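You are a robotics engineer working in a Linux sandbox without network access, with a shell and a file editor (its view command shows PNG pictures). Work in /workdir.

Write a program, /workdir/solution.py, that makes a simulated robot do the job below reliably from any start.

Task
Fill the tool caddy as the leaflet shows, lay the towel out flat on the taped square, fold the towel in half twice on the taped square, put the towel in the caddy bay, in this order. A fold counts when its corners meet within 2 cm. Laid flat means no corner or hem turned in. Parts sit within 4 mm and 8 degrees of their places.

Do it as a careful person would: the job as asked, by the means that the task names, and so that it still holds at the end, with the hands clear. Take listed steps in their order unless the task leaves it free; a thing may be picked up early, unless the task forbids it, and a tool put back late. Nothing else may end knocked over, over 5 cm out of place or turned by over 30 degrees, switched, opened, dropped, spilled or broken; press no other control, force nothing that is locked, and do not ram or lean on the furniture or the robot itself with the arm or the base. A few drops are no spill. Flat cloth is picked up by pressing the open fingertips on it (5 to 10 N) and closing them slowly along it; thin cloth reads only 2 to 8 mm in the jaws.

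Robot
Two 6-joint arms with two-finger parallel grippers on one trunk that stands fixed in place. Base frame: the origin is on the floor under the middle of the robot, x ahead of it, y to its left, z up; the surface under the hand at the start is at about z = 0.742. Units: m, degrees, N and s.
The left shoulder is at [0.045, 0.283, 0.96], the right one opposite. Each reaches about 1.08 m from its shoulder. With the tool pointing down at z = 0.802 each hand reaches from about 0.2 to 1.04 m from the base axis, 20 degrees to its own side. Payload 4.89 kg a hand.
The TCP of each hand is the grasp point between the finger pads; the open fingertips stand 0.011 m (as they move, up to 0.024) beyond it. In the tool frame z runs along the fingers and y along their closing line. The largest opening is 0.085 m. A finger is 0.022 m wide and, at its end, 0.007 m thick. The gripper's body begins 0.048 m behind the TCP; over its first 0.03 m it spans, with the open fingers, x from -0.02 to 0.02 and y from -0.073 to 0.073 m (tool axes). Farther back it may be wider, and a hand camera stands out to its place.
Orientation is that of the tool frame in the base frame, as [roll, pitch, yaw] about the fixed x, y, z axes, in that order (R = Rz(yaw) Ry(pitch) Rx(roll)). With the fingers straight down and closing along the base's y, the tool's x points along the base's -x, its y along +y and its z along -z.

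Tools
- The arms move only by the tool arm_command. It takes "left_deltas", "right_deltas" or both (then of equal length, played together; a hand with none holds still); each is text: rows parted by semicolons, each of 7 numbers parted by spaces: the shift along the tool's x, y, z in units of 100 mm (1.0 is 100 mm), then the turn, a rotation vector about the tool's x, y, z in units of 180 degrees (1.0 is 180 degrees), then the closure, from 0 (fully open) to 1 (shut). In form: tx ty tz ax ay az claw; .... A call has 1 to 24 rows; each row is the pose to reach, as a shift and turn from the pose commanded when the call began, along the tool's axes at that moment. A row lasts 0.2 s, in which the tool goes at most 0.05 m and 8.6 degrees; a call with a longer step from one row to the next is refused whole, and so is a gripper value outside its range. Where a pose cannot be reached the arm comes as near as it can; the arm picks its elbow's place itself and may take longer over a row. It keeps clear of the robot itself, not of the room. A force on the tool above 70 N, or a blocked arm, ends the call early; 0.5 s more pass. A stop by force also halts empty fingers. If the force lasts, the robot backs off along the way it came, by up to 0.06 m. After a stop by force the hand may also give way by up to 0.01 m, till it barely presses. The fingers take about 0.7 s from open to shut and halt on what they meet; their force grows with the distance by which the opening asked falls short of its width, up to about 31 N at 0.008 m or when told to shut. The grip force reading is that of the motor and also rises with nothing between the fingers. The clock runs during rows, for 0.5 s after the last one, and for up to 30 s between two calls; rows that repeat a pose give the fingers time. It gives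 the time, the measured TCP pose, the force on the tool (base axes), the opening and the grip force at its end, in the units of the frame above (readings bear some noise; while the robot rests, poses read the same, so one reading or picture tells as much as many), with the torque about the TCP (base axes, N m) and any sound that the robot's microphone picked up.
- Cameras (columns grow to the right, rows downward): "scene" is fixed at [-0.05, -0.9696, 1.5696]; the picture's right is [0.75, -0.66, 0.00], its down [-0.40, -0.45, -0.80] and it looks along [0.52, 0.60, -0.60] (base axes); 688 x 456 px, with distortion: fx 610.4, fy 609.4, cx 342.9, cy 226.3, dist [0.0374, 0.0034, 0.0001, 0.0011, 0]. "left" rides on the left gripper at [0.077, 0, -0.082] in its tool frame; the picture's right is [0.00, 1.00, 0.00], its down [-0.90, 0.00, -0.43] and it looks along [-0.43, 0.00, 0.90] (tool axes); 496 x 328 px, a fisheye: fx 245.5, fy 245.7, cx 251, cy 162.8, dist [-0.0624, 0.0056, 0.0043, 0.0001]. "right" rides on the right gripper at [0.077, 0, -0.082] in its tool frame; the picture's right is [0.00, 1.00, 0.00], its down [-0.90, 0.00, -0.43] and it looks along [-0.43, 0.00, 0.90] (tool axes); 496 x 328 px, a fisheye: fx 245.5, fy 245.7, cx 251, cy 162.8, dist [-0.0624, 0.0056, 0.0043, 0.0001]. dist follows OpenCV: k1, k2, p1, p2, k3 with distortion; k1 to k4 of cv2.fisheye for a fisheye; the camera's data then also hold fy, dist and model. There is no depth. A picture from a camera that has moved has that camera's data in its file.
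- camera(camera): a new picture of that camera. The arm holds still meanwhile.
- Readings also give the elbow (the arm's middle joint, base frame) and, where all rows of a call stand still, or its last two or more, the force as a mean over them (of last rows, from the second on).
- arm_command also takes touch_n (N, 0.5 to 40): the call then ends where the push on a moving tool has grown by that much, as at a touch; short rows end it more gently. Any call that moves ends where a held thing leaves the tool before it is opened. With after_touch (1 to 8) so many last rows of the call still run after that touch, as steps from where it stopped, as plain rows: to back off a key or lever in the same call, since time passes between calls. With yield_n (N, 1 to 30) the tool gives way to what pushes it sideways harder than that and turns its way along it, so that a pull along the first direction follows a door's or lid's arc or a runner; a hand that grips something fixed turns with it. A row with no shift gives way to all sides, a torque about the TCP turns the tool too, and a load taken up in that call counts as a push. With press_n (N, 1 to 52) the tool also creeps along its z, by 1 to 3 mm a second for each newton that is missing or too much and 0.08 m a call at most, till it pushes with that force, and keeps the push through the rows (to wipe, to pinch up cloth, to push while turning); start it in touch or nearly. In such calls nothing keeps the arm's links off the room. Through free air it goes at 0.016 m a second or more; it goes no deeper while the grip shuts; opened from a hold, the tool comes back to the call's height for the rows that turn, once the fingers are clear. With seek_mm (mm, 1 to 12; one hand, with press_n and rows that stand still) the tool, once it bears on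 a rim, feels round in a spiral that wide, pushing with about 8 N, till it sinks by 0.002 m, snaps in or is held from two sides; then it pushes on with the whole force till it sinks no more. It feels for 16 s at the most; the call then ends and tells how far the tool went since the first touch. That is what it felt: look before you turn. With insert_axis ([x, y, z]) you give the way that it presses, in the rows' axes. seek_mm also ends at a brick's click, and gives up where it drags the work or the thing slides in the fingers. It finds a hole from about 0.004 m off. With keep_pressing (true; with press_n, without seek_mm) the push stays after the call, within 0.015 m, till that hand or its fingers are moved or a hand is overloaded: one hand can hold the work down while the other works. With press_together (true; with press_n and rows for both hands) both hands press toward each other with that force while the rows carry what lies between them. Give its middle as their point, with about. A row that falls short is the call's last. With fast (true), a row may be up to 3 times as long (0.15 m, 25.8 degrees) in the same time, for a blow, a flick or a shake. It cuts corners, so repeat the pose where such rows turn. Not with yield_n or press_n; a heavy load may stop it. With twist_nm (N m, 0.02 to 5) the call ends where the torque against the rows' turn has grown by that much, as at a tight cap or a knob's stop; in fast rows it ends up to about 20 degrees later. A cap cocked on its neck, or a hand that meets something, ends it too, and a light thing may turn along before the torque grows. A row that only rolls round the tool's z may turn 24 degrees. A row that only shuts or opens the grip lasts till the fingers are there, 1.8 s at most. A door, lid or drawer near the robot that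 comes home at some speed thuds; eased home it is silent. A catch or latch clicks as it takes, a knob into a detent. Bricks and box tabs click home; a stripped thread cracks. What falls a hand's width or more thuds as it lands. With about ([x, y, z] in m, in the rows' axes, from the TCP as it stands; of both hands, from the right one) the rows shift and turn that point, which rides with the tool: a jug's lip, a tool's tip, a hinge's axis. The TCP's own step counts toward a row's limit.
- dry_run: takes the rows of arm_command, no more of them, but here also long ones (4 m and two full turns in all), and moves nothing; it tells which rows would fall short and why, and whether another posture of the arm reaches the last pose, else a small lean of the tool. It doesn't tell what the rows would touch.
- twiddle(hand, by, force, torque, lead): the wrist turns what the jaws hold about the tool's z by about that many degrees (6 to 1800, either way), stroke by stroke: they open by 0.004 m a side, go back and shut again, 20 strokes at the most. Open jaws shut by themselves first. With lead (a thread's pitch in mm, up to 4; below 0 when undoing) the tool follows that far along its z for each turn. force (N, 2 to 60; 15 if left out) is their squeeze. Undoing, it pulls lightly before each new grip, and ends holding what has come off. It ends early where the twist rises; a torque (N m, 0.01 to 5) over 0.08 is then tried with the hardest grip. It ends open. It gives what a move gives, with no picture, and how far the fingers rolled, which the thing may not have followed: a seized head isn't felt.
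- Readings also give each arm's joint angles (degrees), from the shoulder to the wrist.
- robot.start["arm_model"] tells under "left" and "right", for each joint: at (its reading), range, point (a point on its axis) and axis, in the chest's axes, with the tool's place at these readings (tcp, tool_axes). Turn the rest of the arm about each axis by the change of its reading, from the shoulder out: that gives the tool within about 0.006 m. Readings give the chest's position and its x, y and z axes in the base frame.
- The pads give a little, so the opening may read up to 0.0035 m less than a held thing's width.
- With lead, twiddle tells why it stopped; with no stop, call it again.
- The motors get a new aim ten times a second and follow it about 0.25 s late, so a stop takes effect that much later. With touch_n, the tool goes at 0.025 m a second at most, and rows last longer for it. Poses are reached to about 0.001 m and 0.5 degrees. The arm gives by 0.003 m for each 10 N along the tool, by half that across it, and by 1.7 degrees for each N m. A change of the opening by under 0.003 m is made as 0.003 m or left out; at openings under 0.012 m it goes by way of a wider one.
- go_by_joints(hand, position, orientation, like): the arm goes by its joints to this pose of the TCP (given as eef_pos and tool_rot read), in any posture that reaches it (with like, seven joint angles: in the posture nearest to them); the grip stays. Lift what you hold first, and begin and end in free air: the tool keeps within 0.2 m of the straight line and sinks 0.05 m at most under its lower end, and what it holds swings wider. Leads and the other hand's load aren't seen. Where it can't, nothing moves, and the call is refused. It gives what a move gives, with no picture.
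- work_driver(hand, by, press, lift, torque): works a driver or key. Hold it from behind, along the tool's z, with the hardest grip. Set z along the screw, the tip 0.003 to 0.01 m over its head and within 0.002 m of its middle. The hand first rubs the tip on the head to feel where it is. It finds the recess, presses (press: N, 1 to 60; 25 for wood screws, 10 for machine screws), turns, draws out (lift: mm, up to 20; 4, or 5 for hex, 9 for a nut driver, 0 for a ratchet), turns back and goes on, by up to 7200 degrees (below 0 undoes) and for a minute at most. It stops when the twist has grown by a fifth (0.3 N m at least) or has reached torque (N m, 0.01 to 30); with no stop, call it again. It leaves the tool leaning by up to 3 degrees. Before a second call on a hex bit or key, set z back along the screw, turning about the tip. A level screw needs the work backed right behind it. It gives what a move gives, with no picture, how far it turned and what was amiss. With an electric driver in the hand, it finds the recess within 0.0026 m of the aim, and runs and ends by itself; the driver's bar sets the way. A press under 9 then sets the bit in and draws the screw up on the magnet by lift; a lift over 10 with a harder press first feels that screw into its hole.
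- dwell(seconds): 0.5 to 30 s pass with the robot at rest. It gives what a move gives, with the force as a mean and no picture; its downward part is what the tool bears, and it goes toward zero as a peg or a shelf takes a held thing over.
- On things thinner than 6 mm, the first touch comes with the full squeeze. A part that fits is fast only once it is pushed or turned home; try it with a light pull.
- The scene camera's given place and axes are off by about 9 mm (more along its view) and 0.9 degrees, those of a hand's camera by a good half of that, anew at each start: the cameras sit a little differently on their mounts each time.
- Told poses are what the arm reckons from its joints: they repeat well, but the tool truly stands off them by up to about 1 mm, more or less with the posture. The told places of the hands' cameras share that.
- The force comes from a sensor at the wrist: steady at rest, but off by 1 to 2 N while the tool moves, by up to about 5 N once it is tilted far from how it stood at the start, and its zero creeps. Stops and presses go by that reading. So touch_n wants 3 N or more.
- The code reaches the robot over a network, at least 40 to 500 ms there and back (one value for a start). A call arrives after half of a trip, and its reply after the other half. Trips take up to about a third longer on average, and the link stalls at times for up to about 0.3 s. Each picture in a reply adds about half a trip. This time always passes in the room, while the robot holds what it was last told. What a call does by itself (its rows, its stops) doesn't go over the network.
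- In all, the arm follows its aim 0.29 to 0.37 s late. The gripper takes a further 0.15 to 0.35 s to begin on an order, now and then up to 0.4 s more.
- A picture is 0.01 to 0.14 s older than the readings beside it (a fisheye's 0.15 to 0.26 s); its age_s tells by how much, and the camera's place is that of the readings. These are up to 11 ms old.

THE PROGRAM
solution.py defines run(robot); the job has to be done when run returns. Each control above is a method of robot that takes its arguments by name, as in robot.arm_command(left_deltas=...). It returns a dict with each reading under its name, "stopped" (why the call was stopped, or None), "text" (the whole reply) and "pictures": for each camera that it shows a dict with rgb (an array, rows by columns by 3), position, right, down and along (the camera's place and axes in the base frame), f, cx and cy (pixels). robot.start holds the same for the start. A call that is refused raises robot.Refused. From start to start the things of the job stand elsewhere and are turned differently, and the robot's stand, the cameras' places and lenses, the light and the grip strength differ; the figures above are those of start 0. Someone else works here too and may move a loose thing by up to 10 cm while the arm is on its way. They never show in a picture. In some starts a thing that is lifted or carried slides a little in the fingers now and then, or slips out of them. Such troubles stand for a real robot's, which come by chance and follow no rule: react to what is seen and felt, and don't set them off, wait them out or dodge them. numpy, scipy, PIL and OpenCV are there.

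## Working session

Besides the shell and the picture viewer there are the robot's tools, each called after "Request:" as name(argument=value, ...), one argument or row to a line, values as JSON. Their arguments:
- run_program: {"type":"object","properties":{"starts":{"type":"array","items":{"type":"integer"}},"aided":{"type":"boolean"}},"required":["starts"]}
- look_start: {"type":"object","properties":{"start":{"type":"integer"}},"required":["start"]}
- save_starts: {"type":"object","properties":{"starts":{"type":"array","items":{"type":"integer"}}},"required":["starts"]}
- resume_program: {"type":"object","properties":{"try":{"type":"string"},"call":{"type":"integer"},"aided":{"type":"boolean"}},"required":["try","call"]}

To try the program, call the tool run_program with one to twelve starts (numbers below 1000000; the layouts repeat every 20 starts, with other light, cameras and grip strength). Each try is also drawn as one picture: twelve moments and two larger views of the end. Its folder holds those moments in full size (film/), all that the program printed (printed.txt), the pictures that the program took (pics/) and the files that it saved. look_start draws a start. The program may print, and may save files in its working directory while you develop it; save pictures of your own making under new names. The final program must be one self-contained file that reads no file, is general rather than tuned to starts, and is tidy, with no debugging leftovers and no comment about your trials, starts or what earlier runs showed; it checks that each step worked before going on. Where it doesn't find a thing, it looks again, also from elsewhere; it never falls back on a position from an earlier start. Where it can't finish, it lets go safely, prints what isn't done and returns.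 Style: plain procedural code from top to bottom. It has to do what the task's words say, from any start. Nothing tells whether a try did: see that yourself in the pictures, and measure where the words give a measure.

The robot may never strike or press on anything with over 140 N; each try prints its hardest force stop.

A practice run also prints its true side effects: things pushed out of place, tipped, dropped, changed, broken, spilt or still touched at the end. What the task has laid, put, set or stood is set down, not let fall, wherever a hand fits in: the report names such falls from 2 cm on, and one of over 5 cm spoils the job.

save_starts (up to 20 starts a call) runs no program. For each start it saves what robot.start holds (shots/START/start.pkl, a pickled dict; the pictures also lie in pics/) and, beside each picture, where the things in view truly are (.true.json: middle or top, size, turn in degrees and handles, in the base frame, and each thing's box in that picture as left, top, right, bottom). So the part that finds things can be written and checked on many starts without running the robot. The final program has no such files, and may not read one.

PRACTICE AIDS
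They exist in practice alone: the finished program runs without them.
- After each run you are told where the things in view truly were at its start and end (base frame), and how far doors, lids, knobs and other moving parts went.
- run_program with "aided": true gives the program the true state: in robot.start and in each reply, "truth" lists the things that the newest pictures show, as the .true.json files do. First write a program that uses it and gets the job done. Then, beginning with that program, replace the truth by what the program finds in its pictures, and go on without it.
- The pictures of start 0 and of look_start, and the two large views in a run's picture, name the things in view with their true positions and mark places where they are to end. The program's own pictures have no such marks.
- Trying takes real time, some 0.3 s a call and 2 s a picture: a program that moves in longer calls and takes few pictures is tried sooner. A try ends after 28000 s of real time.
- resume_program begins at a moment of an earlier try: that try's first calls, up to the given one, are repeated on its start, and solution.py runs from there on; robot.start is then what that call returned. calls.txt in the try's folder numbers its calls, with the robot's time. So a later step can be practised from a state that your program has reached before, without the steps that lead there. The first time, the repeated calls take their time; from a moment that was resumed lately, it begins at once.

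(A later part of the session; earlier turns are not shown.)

```bash
cd /workdir; ls runs/095_start676; wc runs/095_start676/printed.txt; cat dev/o43.py dev/o44.py | cut -c1-220; ls runs | cut -d_ -f1 | uniq -c | tail -32 | tr '\n' ' '
```

```text
calls.txt
film
film.png
log.txt
p001_right_search.pkl
p002_right_calibrate_right.pkl
p003_right_calibrate_right.pkl
p004_right_calibrate_right.pkl
p005_right_calibrate_right.pkl
p006_right_calibrate_right.pkl
p007_right_calibrate_right.pkl
p008_left_calibrate_left.pkl
p009_left_calibrate_left.pkl
p010_left_calibrate_left.pkl
p011_left_calibrate_left.pkl
p012_left_calibrate_left.pkl
p013_left_look.pkl
p014_left_look.pkl
p015_left_still_there.pkl
p016_right_still_there.pkl
p017_left_look.pkl
p018_left_slant.pkl
p019_left_still_there.pkl
p020_right_still_there.pkl
p021_left_sight_corner.pkl
p022_right_sight_corner.pkl
p023_left_sight_corner.pkl
p024_right_sight_corner.pkl
p025_left_once.pkl
p026_left_still_there.pkl
p027_right_still_there.pkl
p028_right_arc.pkl
p029_left_twice.pkl
p030_left_follow_caddy.pkl
p031_left_still_there.pkl
p032_left_lifted.pkl
p033_left_prepat.pkl
p034_left_prepat.pkl
p035_left_bay.pkl
pics
printed.txt
prog_used.py
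res.txt
solution.py
0 0 0 runs/095_start676/printed.txt
import sys,glob,re,pickle; sys.path.insert(0,'/workdir'); sys.path.insert(0,'/workdir/dev')
from prog import *
def mm(v): return np.round(1000*np.array(v)).astype(int).tolist()
def K(d): 
    t=[t for t in d['truth'] if t['name']=='towel'][0]
    return np.array(t['own_corners'])
rows=[]
for dr in sorted(glob.glob('/workdir/runs/079_start*')+glob.glob('/workdir/runs/088_start*')+glob.glob('/workdir/runs/095_start*')):
  try:
    fs=sorted(glob.glob(dr+'/p*.pkl')); i=[k for k,f in enumerate(fs) if 'left_once' in f][0]
    s=pickle.load(open(fs[i-1],'rb')); o=pickle.load(open(fs[i],'rb')); s1=pickle.load(open(fs[i-3],'rb'))
    A,B,A1=K(s),K(o),K(s1); order=np.argsort(A[:,2]); low=order[:2]; up=order[2:]
    low=low[np.argsort(A[low,0])]; up=up[np.argsort(A[up,0])]
    lat=unit(level(A[low[1]]-A[low[0]],0)); u=np.cross(lat,Z)
    L=open(dr+'/log.txt').read().splitlines(); j=[k for k,l in enumerate(L) if 'left once' in l][0]
    c=[l for l in L[:j] if ' carry ' in l][-1]; l,r=[np.array(eval(m)) for m in re.findall(r' [lr] (\[[^\]]*\])',c)]
    fr=lambda v:mm([v@u,v@lat])
    g=[x for x in open(dr+'/res.txt') if 'TWICE' in x or 'share' in x][0]; g=re.findall(r'g\[(\d+),(\d+)\]',g)[0]
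    mid=(l+r)/2; hem=A[low].mean(0)
    hl,hr=np.array(s['r']['left_eef_pos']),np.array(s['r']['right_eef_pos'])
    rows.append((int(((B[up[0]]-B[low[0]])@lat)*1000),dr[-12:],'g',g[1],'yaw %.1f'%(bearing(lat)),'hand-hem',fr(mid-hem),'%.1f'%(bearing(l-r)-bearing(lat)),'moved',fr(B[low[0]]-A[low[0]]),fr(B[low[1]]-A[low[1]]),
      'held',mm([(A[up[0]]-hr)@lat,(A[up[1]]-hl)@lat]),'z',mm(A[up,2]-hl[2]),'lowz',mm(A[low,2]-TABLE),'top',fr(B[up[0]]-A[low[0]]),fr(B[up[1]]-A[low[1]]),'w',mm(np.linalg.norm(r-l))))
  except Exception as e: print(dr,repr(e))
for r in sorted(rows): print(*r)
import sys,glob,re,pickle; sys.path.insert(0,'/workdir'); sys.path.insert(0,'/workdir/dev')
from prog import *
def mm(v): return np.round(1000*np.array(v)).astype(int).tolist()
def K(d): return np.array([t for t in d['truth'] if t['name']=='towel'][0]['own_corners'])
rows=[]
for dr in sorted(glob.glob('/workdir/runs/07[19]_start*')+glob.glob('/workdir/runs/095_start*')):
  try:
    fs=sorted(glob.glob(dr+'/p*lifted.pkl')); 
    if len(fs)!=1: continue
    d=pickle.load(open(fs[0],'rb')); t=open(dr+'/res.txt').read().splitlines(); tw=[l for l in t if 'TWICE' in l][0]; b=[l for l in t if 'BAY' in l][0]
    k0=K(pickle.load(open(sorted(glob.glob(dr+'/p*twice.pkl'))[-1],'rb'))); o=np.argsort(k0[:,2])
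    r=d['r']; R=Rotation.from_euler('xyz',r['left_tool_rot'],degrees=True); tip=np.array(r['left_eef_pos'])+0.024*R.apply(Z); lat=R.apply(X); u=np.cross(lat,Z)
    v=lambda l:np.array([eval(x) for x in re.findall(r'\[[-0-9]+,[-0-9]+,[-0-9]+\]',l)[:3]])
    ch=np.linalg.norm((v(b)-v(tw))[:,:2],axis=1).max()
    rows.append((int(ch),dr[-12:],'g%d'%(1e4*r['left_finger_gap']),*[mm([(k-tip)@u,(k-tip)@lat,(k-tip)[2]]) for k in K(d)[o]],re.search(r'S\d+(/\d+)?',tw)[0],re.search(r'S\d+(/\d+)?',b)[0]))
  except Exception as e: print(dr,repr(e))
for r in sorted(rows): print(*r)
     12 065       1 066       1 067       1 068       1 069       1 070      12 071       1 072       1 073       1 074       1 075       1 076       1 077       1 078      12 079      12 080       1 081       1 082       1 083       1 084       1 085       1 086       1 087      12 088       1 089       1 090       1 091       1 092       1 093       1 094      12 095      12 096 
```

```bash
cd /workdir; for r in 071 079 088 095; do for d in runs/${r}_start*; do echo "${d#runs/} $(grep -E 'ONCE|TWICE|share|BAY' $d/res.txt | cut -c1-130 | tr '\n' '|' | cut -c1-430)"; done; done
```

```text
071_start405   ONCE  [-3,7,0] [1,8,2] top 8 len [178,180] at [-28,-35] ->fold_second g[23,23]|  TWICE [6,4,1] [10,-4,7] [11,-1,13] S11/16 ->stow g[49,30] share0.00 z[61]|  BAY   [15,14,5] [19,4,5] [19,3,7] S20/20 True centre [1,-1] t260 g[68] share0.00 z[67]|
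071_start409   ONCE  [3,4,1] [2,6,2] top 11 len [177,177] at [34,-37] ->fold_second g[27,27]|  TWICE [4,-3,3] [8,-6,9] [4,-4,13] S10/13 ->stow g[60,60] share0.00 z[56]|  BAY   [10,-1,8] [10,-9,9] [8,-12,14] S14/16 True centre [3,0] t244 g[77] share0.00 z[74]|
071_start419   ONCE  [1,4,1] [0,5,1] top 10 len [180,180] at [-27,-31] ->fold_second g[29,23]|  TWICE [3,-2,3] [7,0,8] [3,4,11] S7/11 ->stow g[52,61] share0.00 z[56]|  BAY   [12,7,7] [11,5,10] [5,-1,15] S13/14 True centre [0,-3] t267 g[72] share0.00 z[66]|
071_start421   ONCE  [1,4,2] [-1,5,2] top 12 len [178,179] at [-30,-33] ->fold_second g[24,24]|  TWICE [6,0,3] [10,1,9] [4,0,11] S10/12 ->stow g[43,60] share0.00 z[56]|  BAY   [12,6,6] [12,4,10] [7,-2,12] S13/13 True centre [-7,0] t250 g[72] share0.00 z[71]|
071_start423   ONCE  [-9,5,1] [-9,4,2] top 13 len [183,181] at [33,17] ->fold_second g[23,27]|  TWICE [5,9,2] [11,4,11] [4,0,14] S12/15 ->stow g[34,65] share0.00 z[57]|  TWICE [6,12,1] [16,7,5] [10,-4,8] S17/17 ->stow g[65] share0.97 z[3]|  BAY   [15,9,5] [35,8,9] [35,3,10] S35/35 True centre [-2,-12] t297 g[84] share0.00 z[79]|
071_start430   ONCE  [-3,5,0] [-2,6,1] top 9 len [182,175] at [-26,-38] ->fold_second g[36,27]|  TWICE [6,2,2] [12,3,9] [3,3,14] S12/14 ->stow g[48,68] share0.00 z[53]|  BAY   [17,15,5] [16,14,10] [12,10,12] S22/22 True centre [0,2] t247 g[80] share0.00 z[75]|
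071_start432   ONCE  [0,4,2] [1,8,3] top 8 len [179,180] at [45,-40] ->fold_second g[24,29]|  ONCE  [0,4,1] [3,6,5] top 9 len [179,176] at [39,-43] ->fold_second g[53,31] share0.99 z[21]|  TWICE [4,1,2] [9,0,7] [3,5,13] S8/13 ->stow g[53,41] share0.00 z[67]|  BAY   [10,1,6] [5,-2,9] [3,2,15] S10/11 True centre [-2,-2] t340 g[65] share0.04 z[58]|
071_start460   ONCE  [-1,2,1] [3,7,-1] top 15 len [180,176] at [-19,-29] ->fold_second g[28,28]|  TWICE [5,3,1] [8,-1,7] [6,5,10] S8/11 ->stow g[43,32] share0.00 z[64]|  BAY   [13,7,5] [5,-3,8] [4,-2,10] S14/14 True centre [9,2] t266 g[56] share0.38 z[63]|
071_start502   ONCE  [11,21,0] [6,11,11] top 18 len [170,177] at [47,42] ->fold_second g[23,23] missl missl|  TWICE [22,-10,1] [30,-14,1] [5,-3,23] S33/35 ->stow g[109,39] share0.00 z[56]|  BAY   [23,-8,5] [29,-18,5] [25,-10,18] S33/33 True centre [8,7] t494 g[65] share0.00 z[59]|
071_start522   ONCE  [19,22,0] [16,17,12] top 15 len [162,164] at [50,31] ->fold_second g[25,25] missl missl|  TWICE [23,-17,1] [16,-18,3] [17,12,16] S30/33 ->stow g[59,31] share0.00 z[58]|  BAY   [30,-7,5] [23,-16,5] [18,3,25] S31/31 True centre [-2,-10] t468 g[67] share0.00 z[65]|
071_start527   ONCE  [-2,6,1] [2,6,1] top 8 len [180,176] at [-24,-6] ->fold_second g[32,32]|  TWICE [7,2,2] [11,1,9] [4,3,12] S10/13 ->stow g[53,73] share0.00 z[62]|  BAY   [17,10,5] [18,8,6] [14,6,11] S19/19 True centre [-9,0] t290 g[66] share0.00 z[67]|
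071_start546   ONCE  [-4,2,1] [1,5,2] top 10 len [182,180] at [-35,-28] ->fold_second g[23,29]|  TWICE [2,4,2] [0,-6,10] [-6,-5,14] S12/17 ->stow g[52,65] share0.00 z[57]|  BAY   [19,7,5] [18,-7,7] [15,-7,10] S19/19 True centre [-11,1] t312 g[60] share0.00 z[65]|
079_start540   ONCE  [2,0,1] [3,7,-1] top 12 len [180,175] at [-24,-40] ->fold_second g[35,29]|  ONCE  [3,1,1] [2,3,0] top 12 len [178,172] at [-36,-53] ->fold_second g[77,24] share0.60 z[2]|  TWICE [1,-3,2] [-5,0,10] [-11,2,11] S12/15 ->stow g[48,97] share0.00 z[64]|  BAY   [8,4,5] [3,-1,9] [-1,-3,11] S11/12 True centre [5,-2] t412 g[64] share0.00 z[66]|
079_start541   ONCE  [4,-2,0] [-4,1,2] top 15 len [178,182] at [-33,-35] ->fold_second g[37,32]|  TWICE [-2,-5,2] [-1,3,9] [-5,-2,12] S7/12 ->stow g[103,71] share0.00 z[54]|  BAY   [6,1,6] [6,4,11] [1,0,16] S7/11 True centre [4,-3] t397 g[69] share0.00 z[77]|
079_start542   ONCE  [4,0,1] [-7,6,15] top 16 len [181,176] at [39,38] ->fold_second g[24,36]|  TWICE [1,-3,5] [2,0,12] [-3,-2,15] S5/12 ->stow g[48,72] share0.00 z[51]|  BAY   [2,-5,8] [-4,-8,11] [-9,-13,15] S15/17 True centre [2,-1] t461 g[68] share0.00 z[72]|
079_start543   ONCE  [2,-1,1] [-5,0,2] top 13 len [182,180] at [29,8] ->fold_second g[27,27]|  TWICE [0,-1,3] [2,1,11] [-5,-2,14] S7/13 ->stow g[105,59] share0.00 z[52]|  BAY   [-14,-20,5] [-10,-17,8] [-13,-20,12] S25/25 True centre [-2,-5] t402 g[73] share0.00 z[82]|
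079_start544   ONCE  [-1,2,1] [-4,1,2] top 10 len [181,180] at [34,-1] ->fold_second g[24,36]|  TWICE [2,1,3] [18,3,8] [11,0,11] S18/19 ->stow g[32,68] share0.00 z[56]|  BAY   [-2,-8,6] [11,-7,7] [6,-12,11] S13/14 True centre [-3,-2] t403 g[64] share0.00 z[70]|
079_start545   ONCE  [2,-1,1] [-8,2,2] top 12 len [182,176] at [-27,-35] ->fold_second g[27,27]|  TWICE [-1,-2,2] [21,9,10] [9,7,14] S23/25 ->stow g[27,53] share0.00 z[57]|  TWICE [3,4,3] [23,16,10] [18,11,10] S28/29 ->stow g[65] share0.99 z[1]|  BAY   [8,6,5] [25,13,11] [23,6,11] S28/28 True centre [-1,-1] t419 g[77] share0.00 z[81]|
079_start546   ONCE  [1,2,1] [-2,6,2] top 12 len [180,179] at [-28,-29] ->fold_second g[39,39]|  ONCE  [1,1,2] [-1,2,4] top 13 len [179,175] at [-40,-39] ->fold_second g[88,31] share0.62 z[2]|  TWICE [2,-1,2] [-6,1,12] [-16,-1,12] S17/20 ->stow g[60,109] share0.00 z[64]|  BAY   [8,2,5] [3,1,11] [-3,-5,13] S13/15 True centre [-4,-1] t536 g[68] share0.00 z[65]|
079_start547   ONCE  [5,-2,0] [-5,-2,1] top 16 len [178,180] at [-22,-11] ->fold_second g[29,29]|  TWICE [-2,-6,1] [1,2,12] [-7,-2,12] S9/13 ->stow g[84,44] share0.00 z[54]|  BAY   [-2,-8,5] [-1,-4,11] [-7,-9,14] S12/15 True centre [2,0] t440 g[80] share0.00 z[70]|
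079_start548   ONCE  [1,2,1] [-1,3,2] top 11 len [181,178] at [-18,-34] ->fold_second g[24,48]|  TWICE [2,-1,3] [6,2,10] [0,11,9] S12/13 ->stow g[97,53] share0.00 z[56]|  BAY   [6,1,7] [7,2,9] [2,4,11] S7/8 True centre [1,-2] t399 g[73] share0.00 z[70]|
079_start549   ONCE  [2,2,1] [0,4,2] top 11 len [180,179] at [33,-36] ->fold_second g[24,29]|  TWICE [2,-2,3] [4,-7,10] [-1,-1,16] S8/15 ->stow g[51,61] share0.00 z[55]|  BAY   [7,-3,7] [3,-13,10] [3,-10,13] S13/14 True centre [1,-1] t444 g[48] share0.26 z[78]|
079_start550   ONCE  [-7,3,2] [-4,1,2] top 9 len [184,180] at [-22,-29] ->fold_second g[23,23]|  TWICE [3,7,5] [4,2,10] [-5,-2,13] S11/13 ->stow g[46,49] share0.00 z[57]|  BAY   [7,9,7] [3,-4,11] [-4,-7,14] S19/21 True centre [-2,1] t473 g[72] share0.00 z[82]|
079_start551   ONCE  [-2,1,1] [-2,4,2] top 10 len [179,180] at [-17,-38] ->fold_second g[29,29]|  TWICE [2,1,2] [-1,-4,9] [-5,-5,12] S9/13 ->stow g[48,67] share0.00 z[56]|  BAY   [9,7,5] [6,-4,9] [2,-7,18] S15/20 True centre [-7,3] t410 g[60] share0.00 z[69]|
088_start640   ONCE  [-1,-2,2] [-5,2,1] top 8 len [183,178] at [-25,-37] ->fold_second g[24,27]|  TWICE [-2,1,3] [4,9,11] [-4,6,13] S10/14 ->stow g[52,64] share0.00 z[55]|  TWICE [-1,1,3] [4,9,10] [-4,6,13] S9/14 ->stow|  BAY   [-2,1,7] [-1,12,18] [-32,-3,14] S34/34 True centre [1,18] t291 g[64]|
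088_start642   ONCE  [-3,-5,2] [-13,4,2] top 15 len [176,180] at [54,43] ->fold_second g[23,23] missl|  TWICE [-5,4,4] [-5,13,14] [-13,1,15] S14/18 ->stow g[49,65] share0.00 z[55]|  TWICE [-4,4,3] [-5,12,14] [-13,0,15] S14/18 ->stow|  BAY   [-4,4,8] [-6,15,21] [-29,-6,17] S30/31 True centre [13,-9] t311 g[15]|
088_start643   ONCE  [2,3,1] [-1,2,2] top 13 len [179,180] at [31,8] ->fold_second g[21,23]|  TWICE [3,-2,3] [6,2,9] [-1,1,12] S7/11 ->stow g[36,60] share0.00 z[51]|  TWICE [3,-2,3] [6,1,9] [-1,0,12] S7/11 ->stow|  TWICE [3,-1,2] [6,5,11] [-15,-5,12] S22/22 ->spread g[5]|
088_start644   ONCE  [-5,2,1] [-6,5,2] top 12 len [178,180] at [28,5] ->fold_second g[26,26]|  TWICE [3,5,4] [5,4,11] [-3,1,11] S8/11 ->stow g[35,58] share0.00 z[54]|  TWICE [3,5,3] [4,5,11] [-3,0,11] S8/11 ->stow|  BAY   [0,4,19] [0,10,25] [-26,-8,17] S31/32 True centre [-9,32] t256 g[13]|
088_start647   ONCE  [3,5,1] [2,6,2] top 12 len [175,179] at [-20,-9] ->fold_second g[29,31]|  TWICE [5,-3,3] [5,-3,9] [1,3,10] S7/10 ->stow g[55,65] share0.00 z[58]|  TWICE [5,-2,3] [6,-2,10] [2,2,10] S6/11 ->stow|  TWICE [6,-3,3] [5,-2,10] [1,2,10] S7/10 ->stow g[0]|  TWICE [5,-2,3] [6,-2,10] [1,2,10] S7/11 ->stow g[0]|  BAY   [2,-4,6] [1,1,18] [-34,-14,15] S38/38 True centre [-4,16] t290 g[41]|
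088_start648   ONCE  [-3,2,1] [-6,1,2] top 12 len [181,181] at [-22,-31] ->fold_second g[24,27]|  TWICE [2,1,2] [4,5,10] [-4,0,11] S9/11 ->stow g[36,56] share0.00 z[56]|  TWICE [2,1,2] [4,5,10] [-3,-1,11] S9/11 ->stow|  BAY   [-1,1,7] [0,9,17] [-30,-6,13] S34/34 True centre [1,18] t230 g[53]|
088_start650   ONCE  [7,-1,0] [-3,-1,1] top 16 len [176,178] at [-24,-40] ->fold_second g[29,29]|  TWICE [-1,-8,2] [8,6,12] [-1,19,8] S27/27 ->stow g[84,41] share0.00 z[53]|  TWICE [0,-8,2] [8,6,12] [0,16,9] S24/25 ->stow|  TWICE [0,-9,2] [7,5,12] [-2,15,10] S24/25 ->stow g[0]|  BAY   [-1,-9,5] [0,6,17] [-32,-1,16] S32/33 True centre [-4,14] t245 g[20]|
088_start652   ONCE  [1,3,1] [-4,3,2] top 9 len [180,177] at [37,-33] ->fold_second g[26,23]|  TWICE [4,-1,3] [9,9,9] [7,12,14] S14/19 ->stow g[43,59] share0.00 z[54]|  TWICE [4,-2,3] [10,11,9] [7,12,15] S14/20 ->stow|  BAY   [3,-1,3] [3,15,10] [-7,12,13] S16/18 False centre [-10,228] t299 g[17]|  TWICE [3,-1,3] [3,15,10] [-7,12,13] S16/18 ->stow|  TWICE [3,-1,3] [6,14,10] [-4,14,13] S16/19 ->stow|  BAY   [0,-2,7] [-2,15,15] [-19,6,17] S21
088_start653   ONCE  [1,-2,1] [-9,0,2] top 14 len [180,180] at [29,-31] ->fold_second g[23,34]|  TWICE [-2,-1,2] [5,12,13] [-3,8,9] S15/18 ->stow g[42,57] share0.00 z[56]|  TWICE [-2,-2,2] [4,12,13] [-3,7,9] S14/18 ->stow|  BAY   [-2,-1,6] [1,14,17] [-29,-3,14] S33/33 True centre [-4,17] t256 g[34]|
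088_start655   ONCE  [-3,4,1] [-1,5,2] top 13 len [177,178] at [22,-30] ->fold_second g[24,24]|  TWICE [5,2,2] [8,6,9] [4,2,12] S9/12 ->stow g[80,64] share0.00 z[54]|  TWICE [5,2,2] [8,5,9] [2,2,12] S9/12 ->stow|  TWICE [5,2,2] [8,5,9] [2,2,12] S9/12 ->stow|  BAY   [-1,1,7] [-4,12,16] [-31,-9,15] S34/34 True centre [-13,21] t265 g[24]|
088_start657   ONCE  [-17,-8,2] [-12,-2,2] top 16 len [174,178] at [-50,-39] ->fold_second g[28,24]|  TWICE [-8,16,3] [-9,23,18] [-20,-1,6] S26/29 ->stow g[43,32] share0.09 z[51]|  TWICE [-8,17,3] [-9,23,18] [-19,-1,7] S25/29 ->stow|  BAY   [-7,18,7] [-13,24,25] [-30,-6,7] S34/39 True centre [-5,15] t292 g[24]|
088_start659   ONCE  [4,2,1] [-2,4,2] top 13 len [177,181] at [-26,-41] ->fold_second g[24,24]|  TWICE [3,-2,3] [0,-7,10] [-4,-1,16] S7/15 ->stow g[51,63] share0.00 z[56]|  TWICE [3,-3,3] [0,-7,10] [-4,-1,17] S7/16 ->stow|  BAY   [-1,-2,6] [-3,-3,17] [-35,-10,20] S36/39 True centre [-3,20] t233 g[48]|
095_start662   ONCE  [4,1,1] [-2,6,12] top 13 len [176,178] at [42,27] ->fold_second g[22,22]|  TWICE [1,-4,3] [5,-8,6] [-1,-1,14] S9/13 ->stow g[37,44] share0.00 z[56]|  pre16 [3,-2,6] [3,-4,9] [-6,-3,24] S9/20 g[52] share0.00 z[84]|  BAY   [3,-2,6] [2,-5,9] [-5,-3,19] S8/15 True centre [-2,-3] t306|
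095_start663   ONCE  [-5,5,1] [-5,4,2] top 11 len [180,181] at [29,17] ->fold_second g[29,24]|  TWICE [5,4,2] [4,6,11] [-2,3,13] S6/12 ->stow g[89,53] share0.00 z[51]|  pre16 [8,4,6] [6,6,15] [-1,4,18] S9/15 g[60] share0.00 z[69]|  BAY   [8,4,7] [6,6,13] [-1,3,15] S9/12 True centre [1,2] t244|
095_start665   ONCE  [2,-1,1] [-4,3,2] top 14 len [180,180] at [-29,-34] ->fold_second g[32,32]|  TWICE [0,-2,2] [3,7,11] [-2,7,12] S10/13 ->stow g[108,60] share0.00 z[53]|  pre16 [6,-4,6] [-7,-5,12] [-11,-5,13] S17/18 g[72] share0.00 z[63]|  BAY   [6,-4,6] [-7,-5,11] [-11,-5,12] S17/18 True centre [-5,-1] t237|
095_start670   ONCE  [3,-2,1] [-11,2,0] top 15 len [179,181] at [-26,-34] ->fold_second g[24,28]|  TWICE [-1,-3,2] [13,18,13] [4,18,16] S25/27 ->stow g[40,32] share0.00 z[59]|  pre16 [2,-1,6] [17,18,15] [8,15,18] S24/26 g[64] share0.00 z[66]|  BAY   [2,-1,6] [20,19,14] [13,12,16] S27/28 True centre [1,2] t282|
095_start672   ONCE  [12,-6,0] [-4,-2,1] top 16 len [171,183] at [35,-39] ->fold_second g[28,32]|  TWICE [-5,-12,1] [2,-2,13] [-14,-1,12] S16/18 ->stow g[52,32] share0.00 z[68]|  pre16 [3,-3,6] [-17,-156,8] [-20,-159,12] S160/160 g[116] share0.00 z[72]|  BAY   [3,-3,6] [-17,-156,8] [-20,-159,12] S160/160 False centre [-31,48] t363|
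095_start673   ONCE  [0,2,1] [-5,4,2] top 10 len [180,178] at [33,-29] ->fold_second g[24,24]|  TWICE [4,0,2] [7,5,10] [4,7,13] S8/14 ->stow g[40,59] share0.00 z[53]|  pre16 [1,-58,5] [9,-50,5] [13,-49,6] S57/57 g[79] share0.00 z[61]|  BAY   [2,-58,5] [10,-52,5] [14,-50,7] S57/57 True centre [-20,4] t256|
095_start674   ONCE  [4,-4,0] [-4,1,2] top 14 len [179,181] at [-27,-40] ->fold_second g[40,40]|  ONCE  [4,-4,0] [3,2,1] top 14 len [178,175] at [-39,-46] ->fold_second g[32,52] share0.00 z[55]|  TWICE [-3,-5,3] [26,5,5] [13,5,18] S30/30 ->stow g[95,68] share0.00 z[56]|  pre16 [-1,-4,2] [27,6,4] [20,5,8] S29/29 g[92] share0.83 z[77]|  TWICE [-1,-4,2] [28,5,3] [20,4,8] S30/30 ->stow|  pre16 [-1,-3,2] [24,15,1] [20,6,1] S31/31 g[65] share0.9
095_start675   ONCE  [1,4,1] [-1,3,2] top 12 len [180,179] at [31,-42] ->fold_second g[24,41]|  TWICE [4,-1,3] [5,-6,9] [-1,-4,14] S7/13 ->stow g[56,69] share0.00 z[55]|  pre16 [9,-3,7] [6,-10,9] [4,-9,14] S11/13 g[52] share0.00 z[80]|  BAY   [9,-4,7] [6,-10,9] [4,-9,14] S11/13 True centre [4,0] t265|
095_start676   ONCE  [8,-8,0] [-7,-3,1] top 16 len [178,176] at [-24,-42] ->fold_second g[24,28]|  TWICE [-5,-10,1] [26,3,11] [1,3,19] S33/35 ->stow g[40,36] share0.00 z[66]|  pre16 [-2,-8,5] [28,9,11] [9,0,22] S34/34 g[116] share0.00 z[75]|  BAY   [-2,-9,5] [28,7,10] [19,6,14] S33/33 True centre [-3,0] t246|
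095_start677   ONCE  [7,-4,0] [-3,-4,1] top 15 len [170,184] at [-49,-40] ->fold_second g[40,28]|  ONCE  [10,-5,0] [7,-7,0] top 15 len [171,171] at [-62,-42] ->fold_second g[32,24] share0.84 z[1]|  TWICE [-5,-11,1] [22,1,10] [-6,11,6] S29/31 ->stow g[44,36] share0.00 z[60]|  pre16 [-2,-13,5] [24,0,9] [0,-1,10] S28/28 g[76] share0.00 z[78]|  BAY   [-1,-13,5] [25,0,9] [3,-2,10] S28/28 True centre [4,4] t289|
095_start678   ONCE  [1,-1,2] [-4,0,2] top 15 len [177,178] at [-37,-31] ->fold_second g[28,28]|  ONCE  [2,0,1] [0,2,2] top 15 len [175,174] at [-43,-29] ->fold_second g[40,64] share0.00 z[55]|  TWICE [0,-2,3] [15,2,14] [5,1,19] S15/19 ->stow g[40,76] share0.00 z[59]|  pre16 [2,-6,7] [12,-5,16] [4,-7,22] S13/18 g[76] share0.00 z[79]|  BAY   [1,-6,7] [12,-4,14] [6,-7,17] S12/15 True centre [-3,-1] t293|
095_start679   ONCE  [5,1,1] [1,3,1] top 15 len [177,179] at [-30,-34] ->fold_second g[29,33]|  TWICE [2,-5,3] [3,-3,11] [-3,3,15] S8/14 ->stow g[48,59] share0.00 z[54]|  pre16 [8,0,7] [7,-5,10] [-2,-7,19] S12/17 g[59] share0.00 z[68]|  BAY   [8,-1,7] [8,-6,10] [1,-11,11] S12/12 True centre [2,-4] t265|
```

```bash
cd /workdir; ff(){ sed -n '/^def fold_first/,/^def fold_second/p' $1; }; ff runs/071_start405/prog_used.py > /tmp/a; ff runs/079_start540/prog_used.py > /tmp/b; ff runs/095_start676/prog_used.py > /tmp/c; ff prog.py > /tmp/d; cat /tmp/a; diff /tmp/a /tmp/b; echo ------; diff /tmp/b /tmp/c; echo -----; diff /tmp/c /tmp/d; python3 dev/o43.py | cut -c1-230
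```

```text
def fold_first(bot, outline):
    """Lifts the flat towel by its far hem, lays its lower half down backward and brings the hem onto the free one."""
    corners = fit_sides(outline)
    grips = edge_grips({"left": corners[2], "right": corners[1]}, 1, dict.fromkeys(HANDS, 0.038))
    take_edge(bot, outline, grips, 0.030, 1)
    width, held = held_width(bot) + 0.002, level((fingertips(bot, "left") + fingertips(bot, "right")) / 2, TABLE)
    first, out = grips["left"].out, SPINE - 90
    spot = folding_spot(bot) + 0.075 * heading(out) + 0.01 * heading(SPINE)

    def stations(point, out, *steps):
        return [(point + ahead * heading(out) + height * Z, out, width) for ahead, height in steps]

    way = (stations(held, first, (-0.01, 0.07), (-0.115, 0.275)) + stations(spot, (first + out) / 2, (0, 0.375))
           + stations(spot, out, (0.07, 0.375)))
    carry(bot, hold_poses(grips, way), step=0.035, hold=3)
    carry(bot, hold_poses(grips, stations(spot, out, (0.07, 0.335))), step=0.02, hold=1)
    carry(bot, hold_poses(grips, stations(spot, out, (-0.045, 0.285), (-0.125, 0.245), (-0.24, 0.14))), step=0.025, hold=3)
    hem, out, whole = sight_free_hem(bot, spot, out)
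    carry(bot, hold_poses(grips, stations(hem, out, (-0.15, 0.12))), step=0.02, hold=3)
    hem, out, whole_now = sight_free_hem(bot, hem, out)
    if not whole and not whole_now and bot.lays < 5:
        # A free corner has turned under. Laying the towel out again, and then once more by that hem, takes its curl out.
        way = stations(hem, out, (-0.07, 0.375)) + stations(spot, out / 2, (-0.1, 0.375))
        carry(bot, hold_poses(grips, way), step=0.035)
        bot.least_lays = bot.lays + 2
        return lay_down(bot, grips, 1, width)
    hem = hem + 0.008 * heading(out + 90)
    carry(bot, hold_poses(grips, stations(hem, out + 2.5, (-0.105, 0.087), (-0.078, 0.05), (-0.043, 0.025))), step=0.015)
    let_go_of_edge(bot, grips, 0.025 * heading(out))
    bot.folds = 1
    pat(bot, grips, hem, out, TOWEL[1] - 0.05, heading(out))
    return hem - TOWEL[0] / 4 * heading(out), 0.35


def fold_second(bot, outline):
2c2,5
<     """Lifts the flat towel by its far hem, lays its lower half down backward and brings the hem onto the free one."""
---
>     """Lifts the flat towel by its far hem, lays its lower half down backward and brings the hem onto the free one.
> 
>     If a free corner has tucked under, it lays the towel out again, to have that corner uncurled.
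>     """
18c21
<     hem, out, whole = sight_free_hem(bot, spot, out)
---
>     hem, out, missed = sight_free_hem(bot, spot, out)
20,22c23,25
<     hem, out, whole_now = sight_free_hem(bot, hem, out)
<     if not whole and not whole_now and bot.lays < 5:
<         # A free corner has turned under. Laying the towel out again, and then once more by that hem, takes its curl out.
---
>     hem, out, missed_again = sight_free_hem(bot, hem, out)
>     if bot.creases < 4 and set(missed) & set(missed_again):
>         bot.curled = [hand for hand in missed if hand in missed_again]
25d27
<         bot.least_lays = bot.lays + 2
27c29
<     hem = hem + 0.008 * heading(out + 90)
---
>     hem = hem + 0.004 * heading(out + 90)
------
-----
29c29,30
<     hem = hem + 0.004 * heading(out + 90)
---
>     # The upper layer is set a little back from the near end, so that the next pinch meets the lower one first.
>     hem = hem + 0.0055 * heading(out + 90)
-4 095_start677 g 24 yaw 31.9 hand-hem [-44, 1] 2.4 moved [8, 0] [0, 1] held [-37, 33] z [-6, -24] lowz [1, 1] top [5, -5] [7, -2] w 216
-3 095_start676 g 36 yaw 31.7 hand-hem [-44, 3] 2.9 moved [13, -1] [-1, 1] held [-39, 25] z [-23, -24] lowz [2, 1] top [7, -4] [7, -7] w 223
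-2 088_start657 g 32 yaw 31.1 hand-hem [-43, 3] 1.9 moved [11, -1] [-4, 0] held [-33, 34] z [-3, -24] lowz [1, 1] top [-1, -3] [-20, -9] w 217
-2 095_start672 g 32 yaw 31.4 hand-hem [-41, 2] 2.6 moved [18, -1] [1, 2] held [-36, 30] z [-22, -24] lowz [1, 1] top [15, -3] [13, -3] w 226
-1 079_start547 g 44 yaw 31.2 hand-hem [-43, 1] 2.2 moved [9, 0] [2, 1] held [-36, 31] z [-25, -24] lowz [1, 6] top [5, -2] [7, -1] w 222
0 079_start543 g 59 yaw 31.0 hand-hem [-45, 3] 3.1 moved [13, -1] [0, 0] held [-36, 27] z [-22, -24] lowz [1, 1] top [8, -2] [2, -1] w 224
0 088_start650 g 41 yaw 31.4 hand-hem [-43, 2] 3.5 moved [15, 2] [0, 4] held [-35, 32] z [-23, -28] lowz [6, 1] top [13, 2] [7, 3] w 222
0 088_start653 g 57 yaw 31.4 hand-hem [-45, 3] 2.2 moved [4, 0] [1, 0] held [-35, 28] z [-24, -24] lowz [1, 1] top [-6, 0] [3, -2] w 221
0 095_start678 g 64 yaw 30.3 hand-hem [-43, 1] 2.5 moved [3, 1] [2, 1] held [-32, 31] z [-9, -26] lowz [1, 1] top [-2, 1] [3, 1] w 220
1 079_start541 g 71 yaw 29.1 hand-hem [-43, 2] 2.7 moved [2, 0] [1, 2] held [-34, 33] z [-12, -25] lowz [1, 1] top [-2, 1] [5, -1] w 220
1 079_start544 g 68 yaw 31.1 hand-hem [-45, 3] 3.2 moved [8, 0] [1, -1] held [-34, 31] z [-24, -25] lowz [1, 1] top [4, 1] [0, 1] w 226
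1 079_start545 g 53 yaw 30.8 hand-hem [-45, 1] 2.8 moved [5, -1] [1, 2] held [-35, 28] z [-22, -26] lowz [1, 1] top [-3, 1] [3, 1] w 223
1 079_start550 g 49 yaw 29.8 hand-hem [-41, 2] 1.9 moved [3, 1] [3, 1] held [-34, 26] z [-20, -26] lowz [6, 8] top [-1, 2] [-4, 3] w 226
1 088_start640 g 64 yaw 30.1 hand-hem [-35, 2] 3.2 moved [24, -1] [7, 0] held [-36, 31] z [-24, -24] lowz [14, 13] top [19, 1] [6, -2] w 221
1 088_start643 g 60 yaw 31.0 hand-hem [-42, 2] 2.9 moved [11, -1] [1, -1] held [-33, 30] z [-24, -23] lowz [1, 1] top [10, 1] [2, 2] w 225
1 088_start648 g 56 yaw 30.3 hand-hem [-42, 2] 3.0 moved [4, 0] [1, 0] held [-32, 31] z [-23, -25] lowz [2, 2] top [-2, 1] [-1, 2] w 226
1 095_start670 g 32 yaw 31.4 hand-hem [-42, 3] 3.2 moved [4, 0] [1, 2] held [-33, 30] z [-21, -24] lowz [6, 1] top [-6, 1] [4, 0] w 225
1 095_start674 g 52 yaw 31.6 hand-hem [-38, 1] 2.3 moved [21, -1] [4, 0] held [-35, 33] z [-20, -25] lowz [7, 11] top [17, 0] [7, -3] w 222
2 079_start548 g 53 yaw 30.6 hand-hem [-43, 3] 2.6 moved [7, 0] [1, 0] held [-35, 32] z [-24, -25] lowz [1, 2] top [6, 3] [2, 2] w 224
2 088_start652 g 59 yaw 31.2 hand-hem [-44, 3] 2.5 moved [7, -1] [2, 1] held [-34, 27] z [-24, -24] lowz [1, 1] top [2, 2] [3, 4] w 227
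2 095_start675 g 69 yaw 31.0 hand-hem [-42, 2] 3.2 moved [17, 0] [2, -1] held [-34, 34] z [-20, -25] lowz [3, 1] top [16, 3] [3, 3] w 223
3 079_start549 g 61 yaw 30.4 hand-hem [-43, 1] 2.8 moved [13, -1] [2, 0] held [-34, 30] z [-24, -25] lowz [1, 1] top [13, 3] [5, 2] w 224
3 079_start551 g 67 yaw 30.7 hand-hem [-44, 1] 2.0 moved [17, -1] [-1, 1] held [-32, 34] z [-20, -26] lowz [1, 1] top [15, 3] [-3, 2] w 222
3 088_start659 g 63 yaw 29.9 hand-hem [-42, 0] 2.6 moved [26, 3] [1, 3] held [-28, 34] z [-16, -26] lowz [4, 1] top [24, 7] [5, 5] w 222
3 095_start663 g 53 yaw 30.4 hand-hem [-44, 1] 2.3 moved [4, 0] [1, -1] held [-29, 33] z [-24, -26] lowz [1, 1] top [0, 4] [-4, 5] w 223
3 095_start665 g 60 yaw 30.8 hand-hem [-43, 0] 3.0 moved [5, -1] [2, 1] held [-33, 32] z [-18, -25] lowz [1, 1] top [2, 3] [4, 0] w 222
3 095_start673 g 59 yaw 31.0 hand-hem [-44, 3] 2.7 moved [4, 0] [1, 0] held [-36, 29] z [-26, -25] lowz [1, 1] top [0, 4] [2, 3] w 223
3 095_start679 g 59 yaw 30.7 hand-hem [-41, 1] 3.1 moved [5, -1] [5, 1] held [-32, 32] z [-17, -24] lowz [5, 1] top [6, 2] [10, 2] w 224
4 088_start642 g 65 yaw 32.9 hand-hem [-44, 0] 3.0 moved [2, 1] [4, 2] held [-17, 32] z [-28, -26] lowz [1, 1] top [-11, 6] [1, -3] w 226
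4 088_start644 g 58 yaw 30.4 hand-hem [-43, 2] 2.1 moved [4, 0] [1, 1] held [-29, 30] z [-21, -24] lowz [1, 1] top [-2, 5] [-4, 3] w 224
5 079_start542 g 72 yaw 30.7 hand-hem [-41, 4] 1.9 moved [7, 0] [2, 2] held [-23, 28] z [-8, -24] lowz [1, 8] top [-1, 5] [6, 2] w 226
5 088_start647 g 65 yaw 30.1 hand-hem [-42, -1] 1.4 moved [7, 0] [6, 0] held [-27, 36] z [-23, -27] lowz [1, 6] top [9, 5] [9, 5] w 223
5 088_start655 g 64 yaw 30.4 hand-hem [-41, 2] 2.8 moved [2, 0] [0, 0] held [-29, 32] z [-18, -25] lowz [2, 1] top [1, 5] [-3, 4] w 225
6 079_start546 g 31 yaw 30.9 hand-hem [-45, 0] 2.6 moved [4, 0] [1, -1] held [-34, 38] z [-14, -24] lowz [1, 1] top [2, 6] [2, 1] w 214
6 095_start662 g 44 yaw 31.6 hand-hem [-43, 2] 2.4 moved [21, 1] [2, 1] held [-19, 32] z [8, -25] lowz [1, 1] top [19, 7] [6, 2] w 224
7 079_start540 g 24 yaw 30.0 hand-hem [-43, 2] 3.0 moved [15, 0] [2, 0] held [-32, 31] z [-23, -2] lowz [5, 1] top [18, 8] [4, 0] w 211
```

```bash
cd /workdir; sed -i 's/hem = hem + 0.0055 \* heading(out + 90)/hem = hem + 0.0075 * heading(out + 90)/' prog.py; diff prog.py solution.py; cp prog.py solution.py; cp prog.py dev/prog_097.py; python3 -c "import solution"
```

```text
1272c1272
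<     hem = hem + 0.0075 * heading(out + 90)
---
>     hem = hem + 0.0055 * heading(out + 90)
```

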